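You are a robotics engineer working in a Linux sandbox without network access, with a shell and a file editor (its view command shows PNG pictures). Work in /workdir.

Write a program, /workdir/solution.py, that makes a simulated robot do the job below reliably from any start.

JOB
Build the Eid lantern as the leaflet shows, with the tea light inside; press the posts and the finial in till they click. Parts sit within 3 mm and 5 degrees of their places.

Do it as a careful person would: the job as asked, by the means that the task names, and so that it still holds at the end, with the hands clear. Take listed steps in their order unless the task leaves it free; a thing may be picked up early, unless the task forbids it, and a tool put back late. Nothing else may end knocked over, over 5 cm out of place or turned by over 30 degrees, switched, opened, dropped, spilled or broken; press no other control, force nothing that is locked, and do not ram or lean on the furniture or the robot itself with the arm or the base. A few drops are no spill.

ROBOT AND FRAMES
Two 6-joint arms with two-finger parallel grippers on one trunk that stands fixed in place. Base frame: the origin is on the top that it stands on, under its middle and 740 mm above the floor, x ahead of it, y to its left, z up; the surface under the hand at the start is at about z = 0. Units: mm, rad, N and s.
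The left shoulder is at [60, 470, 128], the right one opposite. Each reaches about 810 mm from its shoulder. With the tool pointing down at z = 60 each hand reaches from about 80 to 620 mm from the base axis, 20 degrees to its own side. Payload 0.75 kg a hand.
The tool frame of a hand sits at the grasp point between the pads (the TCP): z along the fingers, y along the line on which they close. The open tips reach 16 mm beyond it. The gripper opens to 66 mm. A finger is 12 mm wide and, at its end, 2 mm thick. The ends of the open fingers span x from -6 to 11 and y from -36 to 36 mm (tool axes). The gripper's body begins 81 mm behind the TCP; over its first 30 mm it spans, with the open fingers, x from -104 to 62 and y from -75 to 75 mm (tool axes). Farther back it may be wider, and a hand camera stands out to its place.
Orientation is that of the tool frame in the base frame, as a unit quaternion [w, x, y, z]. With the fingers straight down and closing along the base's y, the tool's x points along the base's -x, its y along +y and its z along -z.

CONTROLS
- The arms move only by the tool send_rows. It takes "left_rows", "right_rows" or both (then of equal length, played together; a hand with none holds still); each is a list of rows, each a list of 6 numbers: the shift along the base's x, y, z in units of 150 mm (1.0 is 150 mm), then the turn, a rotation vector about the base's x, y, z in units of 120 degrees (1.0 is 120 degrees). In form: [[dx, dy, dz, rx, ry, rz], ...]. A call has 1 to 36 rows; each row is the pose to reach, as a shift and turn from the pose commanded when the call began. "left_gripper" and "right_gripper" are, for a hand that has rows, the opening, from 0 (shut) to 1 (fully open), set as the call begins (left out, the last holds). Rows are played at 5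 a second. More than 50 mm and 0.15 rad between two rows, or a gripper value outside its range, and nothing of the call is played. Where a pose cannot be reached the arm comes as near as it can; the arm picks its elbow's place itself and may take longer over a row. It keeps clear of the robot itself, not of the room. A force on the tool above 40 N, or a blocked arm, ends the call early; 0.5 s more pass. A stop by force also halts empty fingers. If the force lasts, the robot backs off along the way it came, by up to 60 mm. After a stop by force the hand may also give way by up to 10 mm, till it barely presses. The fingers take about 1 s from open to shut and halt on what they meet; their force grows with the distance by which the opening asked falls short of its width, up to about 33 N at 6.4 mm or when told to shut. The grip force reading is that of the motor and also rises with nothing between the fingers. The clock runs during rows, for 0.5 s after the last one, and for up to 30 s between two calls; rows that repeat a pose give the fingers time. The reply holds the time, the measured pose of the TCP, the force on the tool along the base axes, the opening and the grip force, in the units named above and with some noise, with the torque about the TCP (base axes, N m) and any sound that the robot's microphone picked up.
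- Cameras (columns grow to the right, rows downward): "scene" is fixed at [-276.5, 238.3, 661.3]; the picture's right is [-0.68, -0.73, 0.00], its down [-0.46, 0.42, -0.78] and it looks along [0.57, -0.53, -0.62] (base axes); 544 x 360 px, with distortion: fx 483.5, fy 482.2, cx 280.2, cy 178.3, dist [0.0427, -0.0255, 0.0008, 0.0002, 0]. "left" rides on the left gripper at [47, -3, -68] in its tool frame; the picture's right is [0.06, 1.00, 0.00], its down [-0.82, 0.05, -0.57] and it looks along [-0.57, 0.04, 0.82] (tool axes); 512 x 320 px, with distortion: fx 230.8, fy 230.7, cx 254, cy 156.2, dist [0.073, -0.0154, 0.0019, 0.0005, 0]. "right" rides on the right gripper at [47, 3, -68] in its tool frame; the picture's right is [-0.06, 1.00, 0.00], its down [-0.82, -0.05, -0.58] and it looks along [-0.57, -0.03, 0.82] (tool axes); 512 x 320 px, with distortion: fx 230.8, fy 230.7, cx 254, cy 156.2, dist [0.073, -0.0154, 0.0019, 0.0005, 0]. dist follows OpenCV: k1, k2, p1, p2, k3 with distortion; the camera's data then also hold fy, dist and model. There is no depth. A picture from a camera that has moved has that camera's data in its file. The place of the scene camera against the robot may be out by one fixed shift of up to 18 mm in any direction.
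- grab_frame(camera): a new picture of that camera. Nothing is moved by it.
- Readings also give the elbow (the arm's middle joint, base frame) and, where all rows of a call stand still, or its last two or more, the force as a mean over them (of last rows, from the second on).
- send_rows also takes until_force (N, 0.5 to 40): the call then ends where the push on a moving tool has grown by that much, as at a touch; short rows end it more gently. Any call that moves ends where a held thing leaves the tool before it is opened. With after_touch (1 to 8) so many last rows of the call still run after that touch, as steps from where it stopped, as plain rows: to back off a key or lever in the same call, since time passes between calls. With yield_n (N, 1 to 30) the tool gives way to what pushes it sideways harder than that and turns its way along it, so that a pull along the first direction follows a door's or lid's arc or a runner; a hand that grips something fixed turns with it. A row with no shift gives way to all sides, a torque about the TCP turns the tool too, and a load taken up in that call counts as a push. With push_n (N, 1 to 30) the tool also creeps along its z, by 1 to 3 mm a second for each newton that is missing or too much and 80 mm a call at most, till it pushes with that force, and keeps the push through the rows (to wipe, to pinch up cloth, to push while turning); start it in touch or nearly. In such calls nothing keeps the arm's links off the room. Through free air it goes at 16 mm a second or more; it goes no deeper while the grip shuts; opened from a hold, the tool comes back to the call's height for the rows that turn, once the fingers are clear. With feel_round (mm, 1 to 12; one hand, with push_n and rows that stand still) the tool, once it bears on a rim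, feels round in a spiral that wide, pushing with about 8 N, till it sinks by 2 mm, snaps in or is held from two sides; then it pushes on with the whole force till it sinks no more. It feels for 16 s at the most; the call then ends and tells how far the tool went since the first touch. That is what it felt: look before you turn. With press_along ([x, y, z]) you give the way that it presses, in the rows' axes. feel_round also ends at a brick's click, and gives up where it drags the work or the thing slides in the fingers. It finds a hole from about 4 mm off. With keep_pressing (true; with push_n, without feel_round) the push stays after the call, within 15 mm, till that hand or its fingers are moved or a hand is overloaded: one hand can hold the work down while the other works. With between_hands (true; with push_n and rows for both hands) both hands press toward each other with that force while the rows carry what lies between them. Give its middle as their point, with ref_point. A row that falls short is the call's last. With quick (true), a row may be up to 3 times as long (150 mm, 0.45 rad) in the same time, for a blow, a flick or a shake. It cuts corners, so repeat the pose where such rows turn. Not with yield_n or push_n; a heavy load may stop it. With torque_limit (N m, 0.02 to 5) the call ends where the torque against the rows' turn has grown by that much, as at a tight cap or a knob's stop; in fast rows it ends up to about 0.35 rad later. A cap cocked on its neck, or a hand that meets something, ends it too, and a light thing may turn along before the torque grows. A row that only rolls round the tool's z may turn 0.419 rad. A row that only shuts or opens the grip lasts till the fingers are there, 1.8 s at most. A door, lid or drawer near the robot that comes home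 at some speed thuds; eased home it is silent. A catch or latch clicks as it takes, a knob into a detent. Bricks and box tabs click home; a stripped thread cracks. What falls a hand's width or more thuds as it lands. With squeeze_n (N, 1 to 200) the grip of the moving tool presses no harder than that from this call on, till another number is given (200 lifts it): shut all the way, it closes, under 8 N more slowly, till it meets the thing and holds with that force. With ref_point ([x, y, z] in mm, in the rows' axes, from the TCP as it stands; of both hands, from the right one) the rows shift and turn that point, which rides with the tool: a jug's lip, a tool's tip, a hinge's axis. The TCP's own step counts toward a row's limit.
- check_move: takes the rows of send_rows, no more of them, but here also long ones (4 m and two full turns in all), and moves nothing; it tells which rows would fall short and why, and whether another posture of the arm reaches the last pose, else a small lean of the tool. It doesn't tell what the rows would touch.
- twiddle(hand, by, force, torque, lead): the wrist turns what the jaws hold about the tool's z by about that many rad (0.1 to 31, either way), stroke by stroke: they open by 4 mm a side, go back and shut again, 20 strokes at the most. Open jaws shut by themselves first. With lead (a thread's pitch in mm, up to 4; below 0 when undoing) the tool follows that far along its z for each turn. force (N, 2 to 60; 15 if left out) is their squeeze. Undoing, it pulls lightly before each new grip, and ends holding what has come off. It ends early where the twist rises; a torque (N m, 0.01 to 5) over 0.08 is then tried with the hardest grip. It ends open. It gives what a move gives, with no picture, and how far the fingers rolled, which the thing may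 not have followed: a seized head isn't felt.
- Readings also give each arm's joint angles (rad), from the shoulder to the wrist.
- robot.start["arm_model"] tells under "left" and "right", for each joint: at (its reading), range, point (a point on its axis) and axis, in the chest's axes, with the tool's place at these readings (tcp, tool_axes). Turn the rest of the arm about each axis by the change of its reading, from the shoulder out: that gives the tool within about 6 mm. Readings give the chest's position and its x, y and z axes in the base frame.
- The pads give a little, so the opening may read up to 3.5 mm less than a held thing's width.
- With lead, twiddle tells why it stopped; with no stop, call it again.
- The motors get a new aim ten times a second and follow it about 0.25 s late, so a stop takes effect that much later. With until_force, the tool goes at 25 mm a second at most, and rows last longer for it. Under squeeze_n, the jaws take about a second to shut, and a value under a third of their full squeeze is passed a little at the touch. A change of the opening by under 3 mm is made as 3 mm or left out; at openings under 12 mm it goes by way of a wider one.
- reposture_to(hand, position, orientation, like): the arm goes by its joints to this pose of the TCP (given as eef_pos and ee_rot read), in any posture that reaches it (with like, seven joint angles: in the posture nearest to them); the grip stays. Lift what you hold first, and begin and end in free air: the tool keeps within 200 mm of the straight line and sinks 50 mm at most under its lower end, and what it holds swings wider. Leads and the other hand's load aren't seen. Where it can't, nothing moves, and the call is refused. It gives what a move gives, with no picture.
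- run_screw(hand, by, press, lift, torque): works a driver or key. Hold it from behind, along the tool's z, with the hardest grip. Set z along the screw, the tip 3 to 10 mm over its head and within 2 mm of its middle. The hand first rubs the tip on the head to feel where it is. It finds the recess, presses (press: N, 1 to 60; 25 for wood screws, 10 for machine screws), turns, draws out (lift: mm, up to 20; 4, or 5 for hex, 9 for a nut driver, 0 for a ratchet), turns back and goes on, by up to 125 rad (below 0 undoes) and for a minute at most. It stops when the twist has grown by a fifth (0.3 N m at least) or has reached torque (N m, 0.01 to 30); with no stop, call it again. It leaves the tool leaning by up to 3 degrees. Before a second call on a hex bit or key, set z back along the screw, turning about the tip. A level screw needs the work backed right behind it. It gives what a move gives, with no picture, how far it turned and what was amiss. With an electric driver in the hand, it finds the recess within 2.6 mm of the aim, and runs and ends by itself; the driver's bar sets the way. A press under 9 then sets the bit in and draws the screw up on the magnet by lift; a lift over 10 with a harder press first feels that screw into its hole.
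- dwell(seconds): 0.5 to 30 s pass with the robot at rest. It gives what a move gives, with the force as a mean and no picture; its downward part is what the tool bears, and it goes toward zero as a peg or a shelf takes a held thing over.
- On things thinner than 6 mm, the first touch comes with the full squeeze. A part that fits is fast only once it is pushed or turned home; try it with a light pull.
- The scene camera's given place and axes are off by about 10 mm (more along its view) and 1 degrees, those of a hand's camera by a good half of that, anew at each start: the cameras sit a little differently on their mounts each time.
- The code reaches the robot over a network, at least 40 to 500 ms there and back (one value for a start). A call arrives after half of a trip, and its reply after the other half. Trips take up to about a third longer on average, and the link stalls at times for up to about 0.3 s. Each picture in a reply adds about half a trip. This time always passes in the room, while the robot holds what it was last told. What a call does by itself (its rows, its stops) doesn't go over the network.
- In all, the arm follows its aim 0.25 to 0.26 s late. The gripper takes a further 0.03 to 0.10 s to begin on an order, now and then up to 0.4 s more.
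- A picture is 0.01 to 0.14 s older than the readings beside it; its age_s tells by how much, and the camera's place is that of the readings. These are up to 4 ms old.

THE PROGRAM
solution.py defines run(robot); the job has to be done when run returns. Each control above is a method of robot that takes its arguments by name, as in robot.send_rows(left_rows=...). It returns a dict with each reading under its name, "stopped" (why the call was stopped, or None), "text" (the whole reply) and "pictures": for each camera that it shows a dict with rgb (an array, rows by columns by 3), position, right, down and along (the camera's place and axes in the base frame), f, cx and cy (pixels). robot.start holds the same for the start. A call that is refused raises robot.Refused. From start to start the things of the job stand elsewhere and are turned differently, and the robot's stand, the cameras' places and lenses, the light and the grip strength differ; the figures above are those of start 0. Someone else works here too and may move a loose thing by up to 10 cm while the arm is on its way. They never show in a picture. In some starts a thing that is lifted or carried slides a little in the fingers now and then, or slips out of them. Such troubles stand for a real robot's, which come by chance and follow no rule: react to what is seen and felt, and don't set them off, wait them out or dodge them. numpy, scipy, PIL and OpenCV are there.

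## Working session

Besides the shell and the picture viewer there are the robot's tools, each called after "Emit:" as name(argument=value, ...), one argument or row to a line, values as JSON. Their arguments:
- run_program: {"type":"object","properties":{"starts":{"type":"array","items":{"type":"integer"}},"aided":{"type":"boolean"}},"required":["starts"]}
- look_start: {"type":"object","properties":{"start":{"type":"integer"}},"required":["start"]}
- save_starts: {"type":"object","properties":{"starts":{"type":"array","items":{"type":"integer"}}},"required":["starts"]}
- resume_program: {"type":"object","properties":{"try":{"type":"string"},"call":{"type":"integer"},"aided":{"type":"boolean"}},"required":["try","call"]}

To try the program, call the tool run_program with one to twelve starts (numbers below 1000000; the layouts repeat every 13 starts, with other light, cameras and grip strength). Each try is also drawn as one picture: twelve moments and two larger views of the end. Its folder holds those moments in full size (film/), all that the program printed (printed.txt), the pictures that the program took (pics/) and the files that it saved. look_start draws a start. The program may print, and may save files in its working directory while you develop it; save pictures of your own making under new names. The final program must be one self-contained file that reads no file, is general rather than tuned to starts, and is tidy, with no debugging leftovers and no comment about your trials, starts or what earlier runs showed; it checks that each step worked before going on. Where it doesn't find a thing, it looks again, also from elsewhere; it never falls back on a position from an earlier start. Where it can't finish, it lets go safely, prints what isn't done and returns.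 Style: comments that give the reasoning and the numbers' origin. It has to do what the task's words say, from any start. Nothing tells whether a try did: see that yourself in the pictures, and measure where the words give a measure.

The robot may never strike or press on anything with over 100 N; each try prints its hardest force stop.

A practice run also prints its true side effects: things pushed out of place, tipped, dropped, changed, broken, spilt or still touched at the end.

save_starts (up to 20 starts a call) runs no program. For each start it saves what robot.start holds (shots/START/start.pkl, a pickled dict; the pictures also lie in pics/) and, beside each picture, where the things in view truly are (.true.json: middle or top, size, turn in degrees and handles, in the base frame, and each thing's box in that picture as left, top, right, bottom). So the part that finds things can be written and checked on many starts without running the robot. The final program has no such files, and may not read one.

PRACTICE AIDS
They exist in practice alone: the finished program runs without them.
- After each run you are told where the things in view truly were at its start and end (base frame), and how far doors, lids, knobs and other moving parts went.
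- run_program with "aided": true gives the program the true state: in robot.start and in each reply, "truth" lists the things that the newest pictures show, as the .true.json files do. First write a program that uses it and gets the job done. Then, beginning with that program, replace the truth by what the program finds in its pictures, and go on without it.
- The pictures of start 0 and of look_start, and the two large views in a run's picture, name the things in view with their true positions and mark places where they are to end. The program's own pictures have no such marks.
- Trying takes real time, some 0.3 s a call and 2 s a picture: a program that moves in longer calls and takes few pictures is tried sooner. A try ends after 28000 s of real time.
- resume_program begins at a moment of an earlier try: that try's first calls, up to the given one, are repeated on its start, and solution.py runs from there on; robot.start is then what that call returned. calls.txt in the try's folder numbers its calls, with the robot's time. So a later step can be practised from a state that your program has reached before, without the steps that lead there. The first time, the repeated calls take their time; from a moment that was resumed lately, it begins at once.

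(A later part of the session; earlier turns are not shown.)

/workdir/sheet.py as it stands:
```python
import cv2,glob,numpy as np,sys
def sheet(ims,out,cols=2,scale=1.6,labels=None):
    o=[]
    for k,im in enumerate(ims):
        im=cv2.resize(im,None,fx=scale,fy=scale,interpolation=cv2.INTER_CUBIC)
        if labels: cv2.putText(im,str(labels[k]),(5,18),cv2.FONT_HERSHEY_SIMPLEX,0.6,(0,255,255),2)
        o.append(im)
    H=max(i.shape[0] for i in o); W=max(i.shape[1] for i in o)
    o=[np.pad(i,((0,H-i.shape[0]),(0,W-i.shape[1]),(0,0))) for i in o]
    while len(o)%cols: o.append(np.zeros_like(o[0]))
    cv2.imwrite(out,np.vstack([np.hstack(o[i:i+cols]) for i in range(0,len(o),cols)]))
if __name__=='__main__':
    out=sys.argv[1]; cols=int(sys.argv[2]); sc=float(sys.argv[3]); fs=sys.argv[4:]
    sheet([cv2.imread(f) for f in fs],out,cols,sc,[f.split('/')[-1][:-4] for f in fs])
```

View /workdir/tmp/a.png

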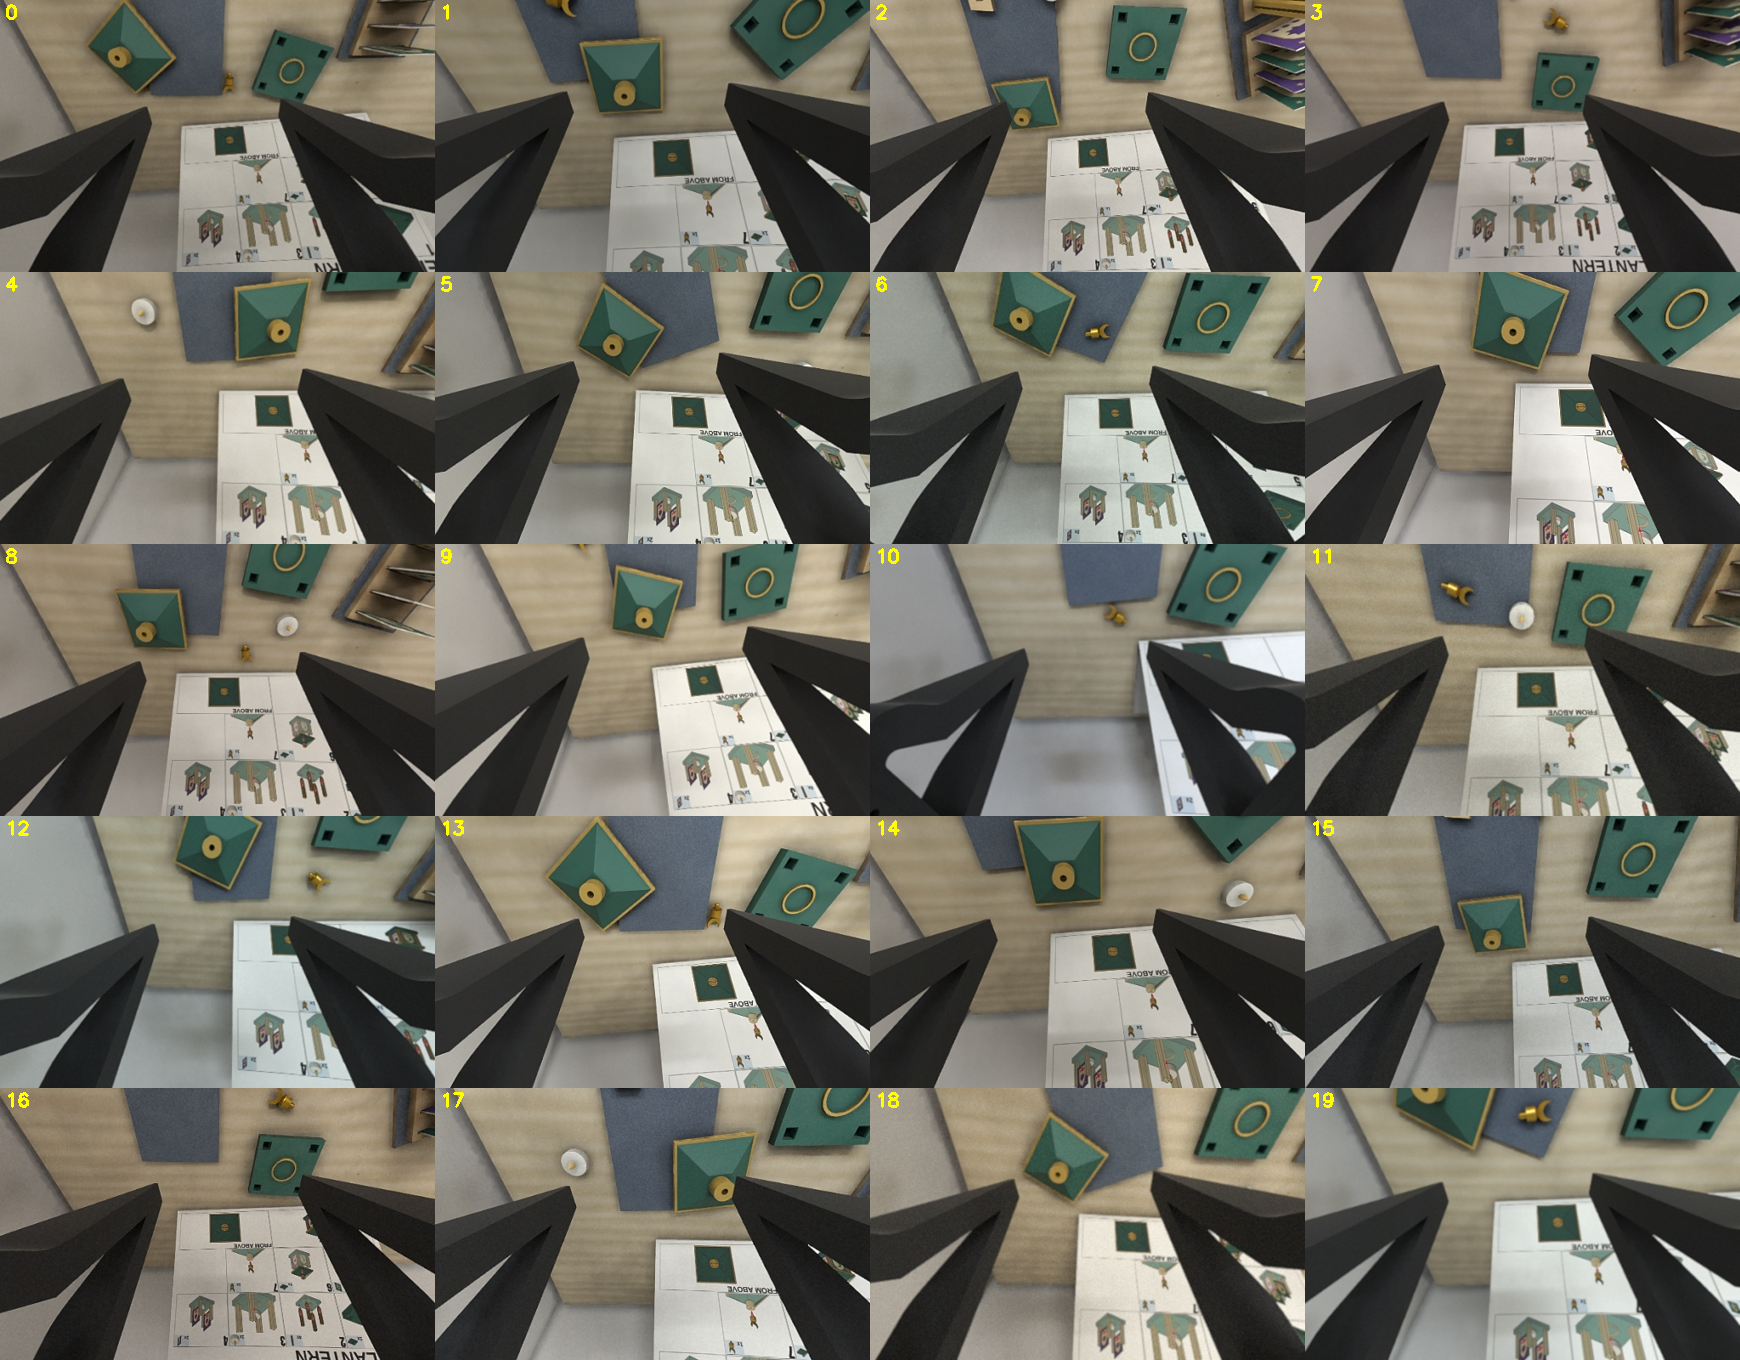

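```bash
cd /workdir; cat > solution.py <<'EOF'
import numpy as np, pickle, os
from scipy.spatial.transform import Rotation as Rot

def quat(q): return Rot.from_quat([q[1],q[2],q[3],q[0]])
def run(robot):
    s=robot.start
    cmd={h:[np.array(s[h+'_eef_pos']),quat(s[h+'_ee_rot'])] for h in ('left','right')}
    DOWN=Rot.from_matrix(np.diag([-1.,1,-1]))
    log=[]; pics=[]
    def move(h,p,R,hold=2,tag='',**kw):
        p0,R0=cmd[h]; p=np.array(p,float)
        rv=(R*R0.inv()).as_rotvec()
        n=int(max(1,np.ceil(np.linalg.norm(p-p0)/30),np.ceil(np.linalg.norm(rv)/0.12)))
        rows=[list((p-p0)*k/n/150)+list(rv*k/n/np.radians(120)) for k in range(1,n+1)]
        rows+=rows[-1:]*hold
        r=robot.send_rows(**{h+'_rows':rows},**kw)
        cmd[h]=[p,R]
        log.append((tag,h,p,R.as_matrix(),r))
        return r
    def ori(yaw,pitch): return Rot.from_euler('z',yaw,degrees=True)*Rot.from_euler('y',-pitch,degrees=True)*DOWN
    def snap(h,tag):
        g=robot.grab_frame(camera=h); pics.append((tag,log[-1],g))
    move('left',[330,480,200],ori(30,0))
    for o in (1,0.75,0.5,0.25,0.1,0):
        move('left',*cmd['left'],hold=4,left_gripper=o); snap('left','finger')
    move('right',[200,-250,250],ori(60,0))
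    move('right',[130,-250,130],ori(140,-10))
    for o in (1,0.75,0.5,0.25,0.1,0):
        move('right',*cmd['right'],hold=4,right_gripper=o); snap('right','finger')
    move('right',[200,-250,250],ori(60,0),right_gripper=1)
    p=np.array([360.,-145,140]); R=ori(30,0)
    move('right',p,R,hold=0,tag='creep')
    for k in range(8):
        r=robot.dwell(seconds=1.0); log.append(('creep','right',p,R.as_matrix(),r))
    for ax in range(3):
        for d in [1,2,3,4,5,6,7,8,7,6,5,4,3,2,1,0,-1,-2,-3,-4,0]:
            move('right',p+np.eye(3)[ax]*d*1.5,R,hold=1,tag='ax%d'%ax)
    B=np.array([360,-145,20.])
    rng=np.random.default_rng(0)
    for k in range(24):
        R=ori(rng.uniform(-60,130),rng.uniform(-25,10)); d=rng.uniform(130,260)
        move('right',B-R.apply([rng.uniform(-50,-15),rng.uniform(-50,50),d]),R,tag='view'); snap('right','view')
    pickle.dump((s,log,pics),open('log.pkl','wb'))
EOF
```

```text
(no output)
```

Emit:
run_program(
  starts=[0],
)

```text
start 0: the program ran to its end; ended at 214 s after 148 calls; force stops 0; side effects: none; picture: runs/005_start0/film.png
truly, at the start (base frame, mm): lantern base middle [360.0, -145.0, 11.0], turned -20.0 degrees; green lantern panel middle [330.0, 8.0, 57.0], turned -94.0 degrees; purple lantern panel middle [296.0, 11.0, 57.0], turned -94.0 degrees; purple lantern panel middle [228.0, 16.0, 57.0], turned -94.0 degrees; green lantern panel middle [262.0, 14.0, 57.0], turned -94.0 degrees; battery tea light middle [132.0, -168.0, 18.0], turned -154.0 degrees; lantern roof middle [304.0, -445.0, 37.0], turned -145.0 degrees; lantern post middle [125.0, 53.0, 65.0], turned -94.0 degrees; lantern post middle [121.0, -3.0, 65.0], turned -94.0 degrees; lantern post middle [180.0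, 48.0, 65.0], turned -94.0 degrees; lantern post middle [176.0, -8.0, 65.0], turned -94.0 degrees; crescent finial middle [378.0, -266.0, 9.0], turned 87.0 degrees; lantern parts rack middle [218.0, 17.0, 11.0], turned -94.0 degrees; green t-shirt middle [254.0, 258.0, 23.0], its own corners (two of the hem, then the upper outer ends) [[165.0, 238.0, 2.0], [235.0, 179.0, 15.0], [309.0, 170.0, 11.0], [219.0, 359.0, 1.0]], the middle of its top edge [361.0, 225.0, 14.0], 24% lying open; lantern parts board middle [282.0, -347.0, 10.0], turned -95.0 degrees; lantern leaflet middle [569.0, -170.0, 133.0], turned -90.0 degrees
truly, at the end (base frame, mm): lantern base middle [360.0, -145.0, 11.0], turned -20.0 degrees; green lantern panel middle [330.0, 8.0, 57.0], turned -94.0 degrees; purple lantern panel middle [296.0, 11.0, 57.0], turned -94.0 degrees; purple lantern panel middle [228.0, 16.0, 57.0], turned -94.0 degrees; green lantern panel middle [262.0, 14.0, 57.0], turned -94.0 degrees; battery tea light middle [132.0, -168.0, 18.0], turned -154.0 degrees; lantern roof middle [304.0, -445.0, 37.0], turned -145.0 degrees; lantern post middle [125.0, 53.0, 65.0], turned -94.0 degrees; lantern post middle [121.0, -3.0, 65.0], turned -94.0 degrees; lantern post middle [180.0, 48.0, 65.0], turned -94.0 degrees; lantern post middle [176.0, -8.0, 65.0], turned -94.0 degrees; crescent finial middle [378.0, -266.0, 9.0], turned 87.0 degrees; lantern parts board middle [282.0, -347.0, 10.0], turned -95.0 degrees; lantern parts rack middle [218.0, 17.0, 11.0], turned -94.0 degrees; lantern leaflet middle [569.0, -170.0, 133.0], turned -90.0 degrees; green t-shirt middle [254.0, 258.0, 23.0], its own corners (two of the hem, then the upper outer ends) [[165.0, 238.0, 2.0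], [235.0, 179.0, 15.0], [309.0, 170.0, 11.0], [219.0, 359.0, 1.0]], the middle of its top edge [361.0, 225.0, 14.0], 24% lying open
```

```bash
cd /workdir; cat > kin.py <<'EOF'
import numpy as np
from scipy.spatial.transform import Rotation as Rot
J=[0,1,3,4,5,6]
class Kin:
    def __init__(s,start,h):
        m=start['arm_model'][h]; c=np.array(start['chest position'])
        s.q0=np.array(m['at'])[J]; s.pt=np.array(m['point'])[J]+c; s.ax=np.array(m['axis'])[J]; s.ax/=np.linalg.norm(s.ax,axis=1)[:,None]
        s.T0=np.eye(4); s.T0[:3,:3]=Rot.from_matrix(np.array(m['tool_axes']).T).as_matrix(); s.T0[:3,3]=np.array(m['tcp'])+c
    def fk(s,q,jac=False):
        T=np.eye(4); A=[];P=[]
        for i in range(6):
            A.append(T[:3,:3]@s.ax[i]); P.append(T[:3,:3]@s.pt[i]+T[:3,3])
            E=np.eye(4); E[:3,:3]=Rot.from_rotvec(s.ax[i]*(q[i]-s.q0[i])).as_matrix(); E[:3,3]=s.pt[i]-E[:3,:3]@s.pt[i]
            T=T@E
        T=T@s.T0
        if jac:
            A=np.array(A);P=np.array(P)
            return T,np.vstack([np.cross(A,T[:3,3]-P).T,A.T])
        return T
    def ik(s,T,q):
        q=np.array(q,float)
        for _ in range(30):
            F,Jm=s.fk(q,True)
            e=np.r_[T[:3,3]-F[:3,3],Rot.from_matrix(T[:3,:3]@F[:3,:3].T).as_rotvec()]
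            q=q+np.clip(np.linalg.solve(Jm,e),-.3,.3)
            if abs(e).max()<1e-7: break
        return q
def mk(p,R):
    T=np.eye(4);T[:3,:3]=R;T[:3,3]=p;return T
def quat(q): return Rot.from_quat([q[1],q[2],q[3],q[0]]).as_matrix()
EOF
python3 - <<'EOF'
import pickle,numpy as np
from kin import *
np.set_printoptions(precision=1,suppress=True,linewidth=200)
s,log,pics=pickle.load(open('runs/005_start0/log.pkl','rb'))
K=Kin(s,'right')
for tag,h,p,R,r in log:
    if h!='right' or tag=='' or tag=='ax1': continue
    q=np.array(r['right_joint angles'])[J]
    qc=K.ik(mk(p,R),q)
    print(tag,r['t'],p,np.array(r['right_eef_pos'])-p,'dq mrad',(q-qc)*1000,'F',np.array(r['right_ft_force']), (K.fk(q)[:3,3]-r['right_eef_pos']) if tag=='view' else '')
EOF
```

```text
creep 46.3 [ 360. -145.  140.] [-8.  -2.2 -1.5] dq mrad [  8.7 -20.   33.6   4.8  -8.2  -5.8] F [-2.5 -1.5 -0.8] 
creep 48.1 [ 360. -145.  140.] [-7.7 -1.9 -1.5] dq mrad [  7.7 -18.   30.6   4.8  -8.2  -3.8] F [-1.3 -1.9 -0.2] 
creep 49.9 [ 360. -145.  140.] [-7.5 -1.9 -1.5] dq mrad [  7.7 -18.   30.6   4.8  -8.2  -3.8] F [-1.7 -0.8  0.1] 
creep 51.7 [ 360. -145.  140.] [-7.3 -1.8 -1.4] dq mrad [  7.7 -18.   30.6   4.8  -9.2  -2.8] F [-1.8 -1.6 -0.5] 
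creep 53.5 [ 360. -145.  140.] [-6.9 -1.9 -1.1] dq mrad [  7.7 -18.   30.6   4.8  -9.2  -2.8] F [-0.7 -0.7  0.4] 
creep 55.3 [ 360. -145.  140.] [-6.7 -1.9 -1.1] dq mrad [  7.7 -17.   28.6   4.8  -9.2  -2.8] F [-2.3 -1.  -0.8] 
creep 57.1 [ 360. -145.  140.] [-6.6 -1.9 -1.1] dq mrad [  5.7 -17.   28.6   4.8  -9.2  -2.8] F [-0.3 -0.8 -0.4] 
creep 58.9 [ 360. -145.  140.] [-6.4 -2.  -1.1] dq mrad [  5.7 -17.   28.6   4.8  -9.2  -2.8] F [-1.2 -1.2  0.2] 
creep 60.7 [ 360. -145.  140.] [-6.2 -2.  -1.3] dq mrad [  5.7 -17.   28.6   2.8  -9.2  -2.8] F [-1.9 -0.7 -0.3] 
ax0 61.9 [ 361.5 -145.   140. ] [-7.2 -1.7 -2.2] dq mrad [  8.2 -16.4  31.8   2.8 -10.9  -0.3] F [-2.1 -1.6 -0.6] 
ax0 63.1 [ 363. -145.  140.] [-6.6 -1.5 -2. ] dq mrad [  6.7 -16.9  30.    2.8 -11.7   2.2] F [-2.7 -2.6 -1.4] 
ax0 64.3 [ 364.5 -145.   140. ] [-6.7 -1.6 -2.6] dq mrad [  6.1 -14.4  32.3   2.8 -13.5   4.6] F [-2.5 -1.7 -1.4] 
ax0 65.5 [ 366. -145.  140.] [-6.6 -2.1 -2.5] dq mrad [  6.6 -16.9  33.6   2.8 -13.2   6.1] F [-2.3 -2.  -0.6] 
ax0 66.7 [ 367.5 -145.   140. ] [-6.9 -2.  -2.6] dq mrad [  6.  -16.4  33.9   2.8 -13.1   4.5] F [-2.4 -3.  -1.3] 
ax0 67.9 [ 369. -145.  140.] [-6.4 -1.7 -2.4] dq mrad [  6.4 -14.9  30.2   2.8 -11.9   5. ] F [-1.9 -1.9 -1.1] 
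ax0 69.2 [ 370.5 -145.   140. ] [-6.6 -1.5 -2.6] dq mrad [  6.9 -14.5  30.6   2.8 -11.7   6.4] F [-2.4 -2.  -0.3] 
ax0 70.3 [ 372. -145.  140.] [-6.8 -1.9 -3.7] dq mrad [  6.3 -15.   34.1   2.8 -13.6   4.8] F [-3.4 -1.9 -0.9] 
ax0 71.6 [ 370.5 -145.   140. ] [-5.  -1.8 -3.8] dq mrad [  3.9  -9.5  27.6   2.8 -11.7   2.4] F [-2.2 -1.9 -0.6] 
ax0 72.8 [ 369. -145.  140.] [-3.4 -1.7 -3.8] dq mrad [ 1.4 -5.9 22.2  2.8 -9.9 -0. ] F [-0.5 -0.9 -0.3] 
ax0 74.0 [ 367.5 -145.   140. ] [-1.6 -1.5 -3.7] dq mrad [ -1.   -2.4  16.9   2.8 -11.1  -2.5] F [0.8 1.9 0.6] 
ax0 75.2 [ 366. -145.  140.] [-0.2 -1.6 -3.8] dq mrad [-3.4  1.1 11.6  2.8 -9.2 -4.9] F [1.1 1.1 0.4] 
ax0 76.4 [ 364.5 -145.   140. ] [ 0.6 -2.2 -5.1] dq mrad [-5.9  4.6 11.3  2.8 -7.5 -7.4] F [2.  1.8 0.8] 
ax0 77.7 [ 363. -145.  140.] [ 1.3 -3.2 -7.4] dq mrad [-8.3  8.1 13.   2.8 -9.7 -5.8] F [2.8 2.1 0. ] 
ax0 78.9 [ 361.5 -145.   140. ] [ 1.1 -3.2 -9. ] dq mrad [ -7.8   9.6  14.8   2.8 -10.9  -7.3] F [2.3 2.5 0. ] 
ax0 80.1 [ 360. -145.  140.] [ 0.8 -1.5 -9.1] dq mrad [-5.3 13.   9.6  2.8 -9.2 -3.8] F [3.2 2.3 0.2] 
ax0 81.3 [ 358.5 -145.   140. ] [ 1.7 -2.6 -9. ] dq mrad [-7.8 13.4  9.5  2.8 -7.5 -6.3] F [2.8 1.9 0.2] 
ax0 82.5 [ 357. -145.  140.] [ 1.5 -2.6 -8.8] dq mrad [-8.3 12.8  9.4  2.8 -7.8 -7.8] F [ 2.6  2.3 -0.2] 
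ax0 83.7 [ 355.5 -145.   140. ] [ 0.9 -2.8 -8.3] dq mrad [-6.8 11.2 11.3  2.8 -8.1 -6.3] F [ 1.8  3.3 -0.4] 
ax0 84.9 [ 354. -145.  140.] [ 0.9 -3.2 -9.2] dq mrad [ -8.4  10.6  13.3   2.8 -11.5  -6.8] F [2.5 2.4 0.6] 
ax0 86.1 [ 360. -145.  140.] [-4.8 -2.7 -7.6] dq mrad [  1.7  -3.   30.6   2.8 -15.2   3.2] F [-2.1 -0.7 -1.2] 
ax2 112.5 [ 360.  -145.   141.5] [-3.  -3.7 -6.9] dq mrad [ -1.3  -3.   29.3   2.8 -13.8  -2.8] F [-1.2 -0.7 -1.9] 
ax2 113.8 [ 360. -145.  143.] [-3.2 -3.7 -7.7] dq mrad [ -1.3  -2.1  29.    2.8 -13.4  -2.8] F [-1.1 -1.4 -0.9] 
ax2 115.1 [ 360.  -145.   144.5] [-3.2 -3.9 -8.1] dq mrad [ -1.3  -1.2  29.7   2.8 -13.1  -2.8] F [-0.8 -1.9 -2.2] 
ax2 116.3 [ 360. -145.  146.] [-2.6 -3.  -7.1] dq mrad [ -1.3  -0.3  24.4   2.8 -12.7  -2.8] F [-0.4 -1.  -1. ] 
ax2 117.5 [ 360.  -145.   147.5] [-2.9 -3.2 -8.3] dq mrad [ -1.3   0.6  28.2   2.8 -13.3  -2.8] F [-0.2 -0.6 -1.2] 
ax2 118.8 [ 360. -145.  149.] [-3.  -3.4 -9.3] dq mrad [ -1.3   1.4  30.    2.8 -15.   -2.8] F [-1.4 -0.6 -0.6] 
ax2 120.0 [ 360.  -145.   150.5] [-2.6 -2.9 -8.5] dq mrad [ -1.3   2.2  26.9   2.8 -14.6  -2.8] F [-1.2 -1.3 -0.3] 
ax2 121.2 [ 360. -145.  152.] [-2.5 -2.6 -8.6] dq mrad [ -1.3   3.   25.7   2.8 -13.3  -2.8] F [ 0.  -0.9 -0.6] 
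ax2 122.4 [ 360.  -145.   150.5] [-2.4 -2.5 -6.8] dq mrad [-1.3  2.2 21.9  2.8 -8.6 -2.8] F [-1.1 -0.6 -0.4] 
ax2 123.6 [ 360. -145.  149.] [-2.2 -2.1 -5.3] dq mrad [-1.3 -0.6 18.   2.8 -8.  -2.8] F [1.  0.7 0.4] 
ax2 124.8 [ 360.  -145.   147.5] [-1.1 -1.3 -3.8] dq mrad [ -1.3  -1.4  14.2   2.8 -10.3  -2.8] F [1.4 1.8 0.7] 
ax2 126.0 [ 360. -145.  146.] [-1.1 -1.3 -2.8] dq mrad [-1.3 -2.3 12.4  2.8 -6.7 -2.8] F [2.2 1.  1.4] 
ax2 127.2 [ 360.  -145.   144.5] [-1.4 -1.4 -2.4] dq mrad [-1.3 -3.2 11.7  2.8 -8.1 -2.8] F [1.3 1.1 0.4] 
ax2 128.4 [ 360. -145.  143.] [-1.5 -1.5 -2.5] dq mrad [-1.3 -4.1 13.   2.8 -8.4 -2.8] F [1.5 1.2 0.9] 
ax2 129.6 [ 360.  -145.   141.5] [-1.6 -1.4 -2.1] dq mrad [-1.3 -5.  13.3  2.8 -6.8 -2.8] F [1.4 1.3 1.7] 
ax2 130.8 [ 360. -145.  140.] [-1.  -1.  -0.8] dq mrad [-1.3 -6.  11.6  2.8 -8.2 -2.8] F [1.8 0.5 0.4] 
ax2 132.0 [ 360.  -145.   138.5] [-0.9 -1.  -0.2] dq mrad [-1.3 -7.  11.   2.8 -6.6 -2.8] F [1.  1.4 0.7] 
ax2 133.2 [ 360. -145.  137.] [-1.  -1.  -0.1] dq mrad [-1.3 -8.  11.4  2.8 -9.  -2.8] F [0.3 0.9 1.5] 
ax2 134.4 [ 360.  -145.   135.5] [-1.7 -1.8 -1.3] dq mrad [-1.3 -9.  15.9  2.8 -9.4 -2.8] F [1.2 1.5 1.2] 
ax2 135.6 [ 360. -145.  134.] [-1.9 -2.2 -0.9] dq mrad [ -1.3 -10.   18.3   2.8 -10.8  -2.8] F [0.  1.4 0.1] 
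ax2 136.8 [ 360. -145.  140.] [-3.5 -3.7 -6.7] dq mrad [ -1.3  -6.   30.6   2.8 -15.2  -2.8] F [-0.5 -2.3 -0.2] 
view 139.3 [ 381.9 -170.1  163.6] [-4.5 -0.5 -2.7] dq mrad [ 0.1 -4.5 17.2 15.7 -1.   1.4] F [-2.7 -3.1 -2. ] [-0.1  0.3  0.2]
view 142.5 [ 406.3 -142.5  246.4] [-3.8  0.6 -4.3] dq mrad [ 0.7 14.1 -9.7 13.8 24.   7.1] F [-3.4 -2.3 -2.8] [0.3 0.2 0.3]
view 144.5 [377.9 -85.8 259.6] [ 15.5 -32.3 -11.5] dq mrad [-109.3    0.     0.  -123.9    0.  -456.6] F [-3.1 -3.  -1.4] [ 0.5 -0.4  0.1]
view 150.0 [ 312.  -112.3  216. ] [ 17.5 -33.5 -15.3] dq mrad [  26.9  -51.9  154.9 -224.3  -70.9 -140.5] F [1.1 3.1 0.2] [-0.4 -0.1  0. ]
view 152.8 [ 380.1 -193.3  232.9] [ 12.7 -32.9  -9.8] dq mrad [  23.3   -5.2    2.4 -227.9   23.2 -183.2] F [-2.2 -1.8 -1.3] [0.2 0.5 0.3]
view 156.7 [ 295.2 -175.3  269.2] [ 16.8 -32.9 -12.4] dq mrad [  -3.  -146.8  240.4 -168.2 -225.  -139.3] F [1.5 1.8 1. ] [0.  0.3 0.4]
view 160.1 [ 364.  -141.2  169.5] [ 10.5 -33.6 -11.6] dq mrad [-101.2 -193.9  323.2   71.4 -321.4 -282.3] F [-3.  -1.7 -0.6] [0.  0.6 0. ]
view 164.0 [ 377.3 -131.1  265.7] [ 15.8 -35.3 -11.4] dq mrad [  -5.5 -208.1  369.9 -183.4 -284.8 -249.6] F [-3.3 -2.8 -2.5] [ 0.1 -0.2  0.4]
view 167.2 [ 359.9 -128.7  230.4] [ 18.  -33.6 -15.5] dq mrad [ -71.7 -246.1  429.7  -23.4 -382.9 -243.9] F [2.7 2.9 1.3] [ 0.3 -0.5  0.5]
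view 170.7 [ 385.9 -118.1  235.5] [ 14.6 -34.5 -10.4] dq mrad [-147.5 -204.   351.9  207.6 -263.1 -232.4] F [-3.1 -2.6 -1.8] [ 0.  -0.5 -0. ]
view 172.9 [ 343.8 -121.   267.5] [ 20.1 -33.4 -17.2] dq mrad [-129.3 -253.9  459.2  142.7 -359.9 -226.1] F [2.9 1.9 1.3] [ 0.1  0.2 -0.5]
view 178.2 [ 380.  -104.8  257.2] [ 12.7 -30.9 -11.7] dq mrad [  28.2 -111.2  222.3 -238.4 -120.7 -247.1] F [-2.7 -2.8 -1.7] [ 0.2 -0.3 -0.1]
view 181.5 [ 369.2 -121.2  164. ] [ 12.6 -31.6 -16. ] dq mrad [ -17.1 -188.9  339.2 -126.3 -312.4 -228.4] F [1.8 2.3 0.5] [0.  0.1 0.1]
view 184.8 [339.7 -90.5 271.6] [ 15.8 -34.9 -10.7] dq mrad [ -84.6 -472.6  600.    75.8 -596.3 -182.7] F [-3.  -3.1 -2.7] [ 0.2  0.1 -0.4]
view 187.2 [ 339.3 -180.1  203.5] [ 13.3 -31.8 -12.7] dq mrad [-121.  -147.1  247.3   91.4 -277.8 -335.7] F [1.7 2.2 0.3] [-0.2  0.1 -0. ]
view 190.1 [ 356.8 -141.9  279.9] [ 13.8 -36.  -10.2] dq mrad [ -29.7 -226.5  378.1 -111.8 -325.5 -232.5] F [-1.3 -2.3 -1.6] [ 0.4  0.4 -0.7]
view 193.8 [ 351.9 -140.2  220. ] [ 12.6 -31.2  -7. ] dq mrad [-125.6 -189.8  295.7  120.4 -288.4 -296. ] F [0.  0.9 2.1] [0.4 0.  0.5]
view 196.0 [ 374.3 -193.9  271.3] [ 14.2 -31.8 -18.2] dq mrad [-156.6 -140.3  264.4  153.8 -249.1 -331.9] F [0.4 0.4 0.3] [ 0.2 -0.  -0. ]
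view 198.9 [ 420.8 -159.5  147.3] [  9.4 -33.  -11.8] dq mrad [-164.1  -31.2  127.7  231.   -55.7 -402.1] F [-2.4 -1.2  0.6] [ 0.2 -0.4  0.1]
view 201.7 [350.9 -69.3 267.7] [ 14.9 -33.8 -10.9] dq mrad [-138.4 -430.7  600.   273.5 -449.6 -111.8] F [-2.6 -4.2 -1.3] [ 0.3 -0.2 -0.6]
view 206.2 [391.6 -98.6 249.3] [ 12.6 -29.5  -9.5] dq mrad [ -26.7 -600.   600.  -126.8 -600.  -308.3] F [0.  1.  0.8] [-0.2  0.4 -0.5]
view 208.4 [ 370.9 -166.5  275.6] [ 16.1 -29.1 -18.1] dq mrad [ -68.1 -230.5  405.6  -19.8 -373.5 -252.6] F [2.  2.4 2.5] [ 0.2 -0.7  0.5]
view 210.7 [ 406.7 -120.9  244.3] [ 14.8 -33.2 -12.9] dq mrad [ -74.5    0.     0.    55.2    0.  -196.6] F [-4.  -4.5 -2.6] [-0.1  0.5 -0. ]
view 213.5 [ 303.1 -134.   154.7] [ 15.1 -34.9 -13.5] dq mrad [ -47.7 -153.   270.3  -93.8 -302.1 -180.4] F [2.1 1.6 0.3] [ 0.2 -0.1  0.2]
```

```bash
cd /workdir; python3 - <<'EOF'
import pickle,cv2
from sheet import sheet
import numpy as np
s,log,pics=pickle.load(open('runs/005_start0/log.pkl','rb'))
ims=[];lab=[]
for tag,l,g in pics[:12]:
    h=l[1]; im=g['pictures'][h]['rgb']
    im=(255*(im/255.)**0.6).astype(np.uint8)
    ims.append(cv2.cvtColor(im,cv2.COLOR_RGB2BGR)); lab.append(f"{h} {l[4][h+'_opening']}")
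sheet([ims[i] for i in (0,2,3,5,6,11)],'tmp/a.png',2,1.7,[lab[i] for i in (0,2,3,5,6,11)]); print(lab)
EOF
```

```text
['left 66.0', 'left 50.0', 'left 33.0', 'left 16.0', 'left 6.0', 'left 0.0', 'right 66.0', 'right 50.0', 'right 33.0', 'right 17.0', 'right 6.0', 'right 0.0']
```

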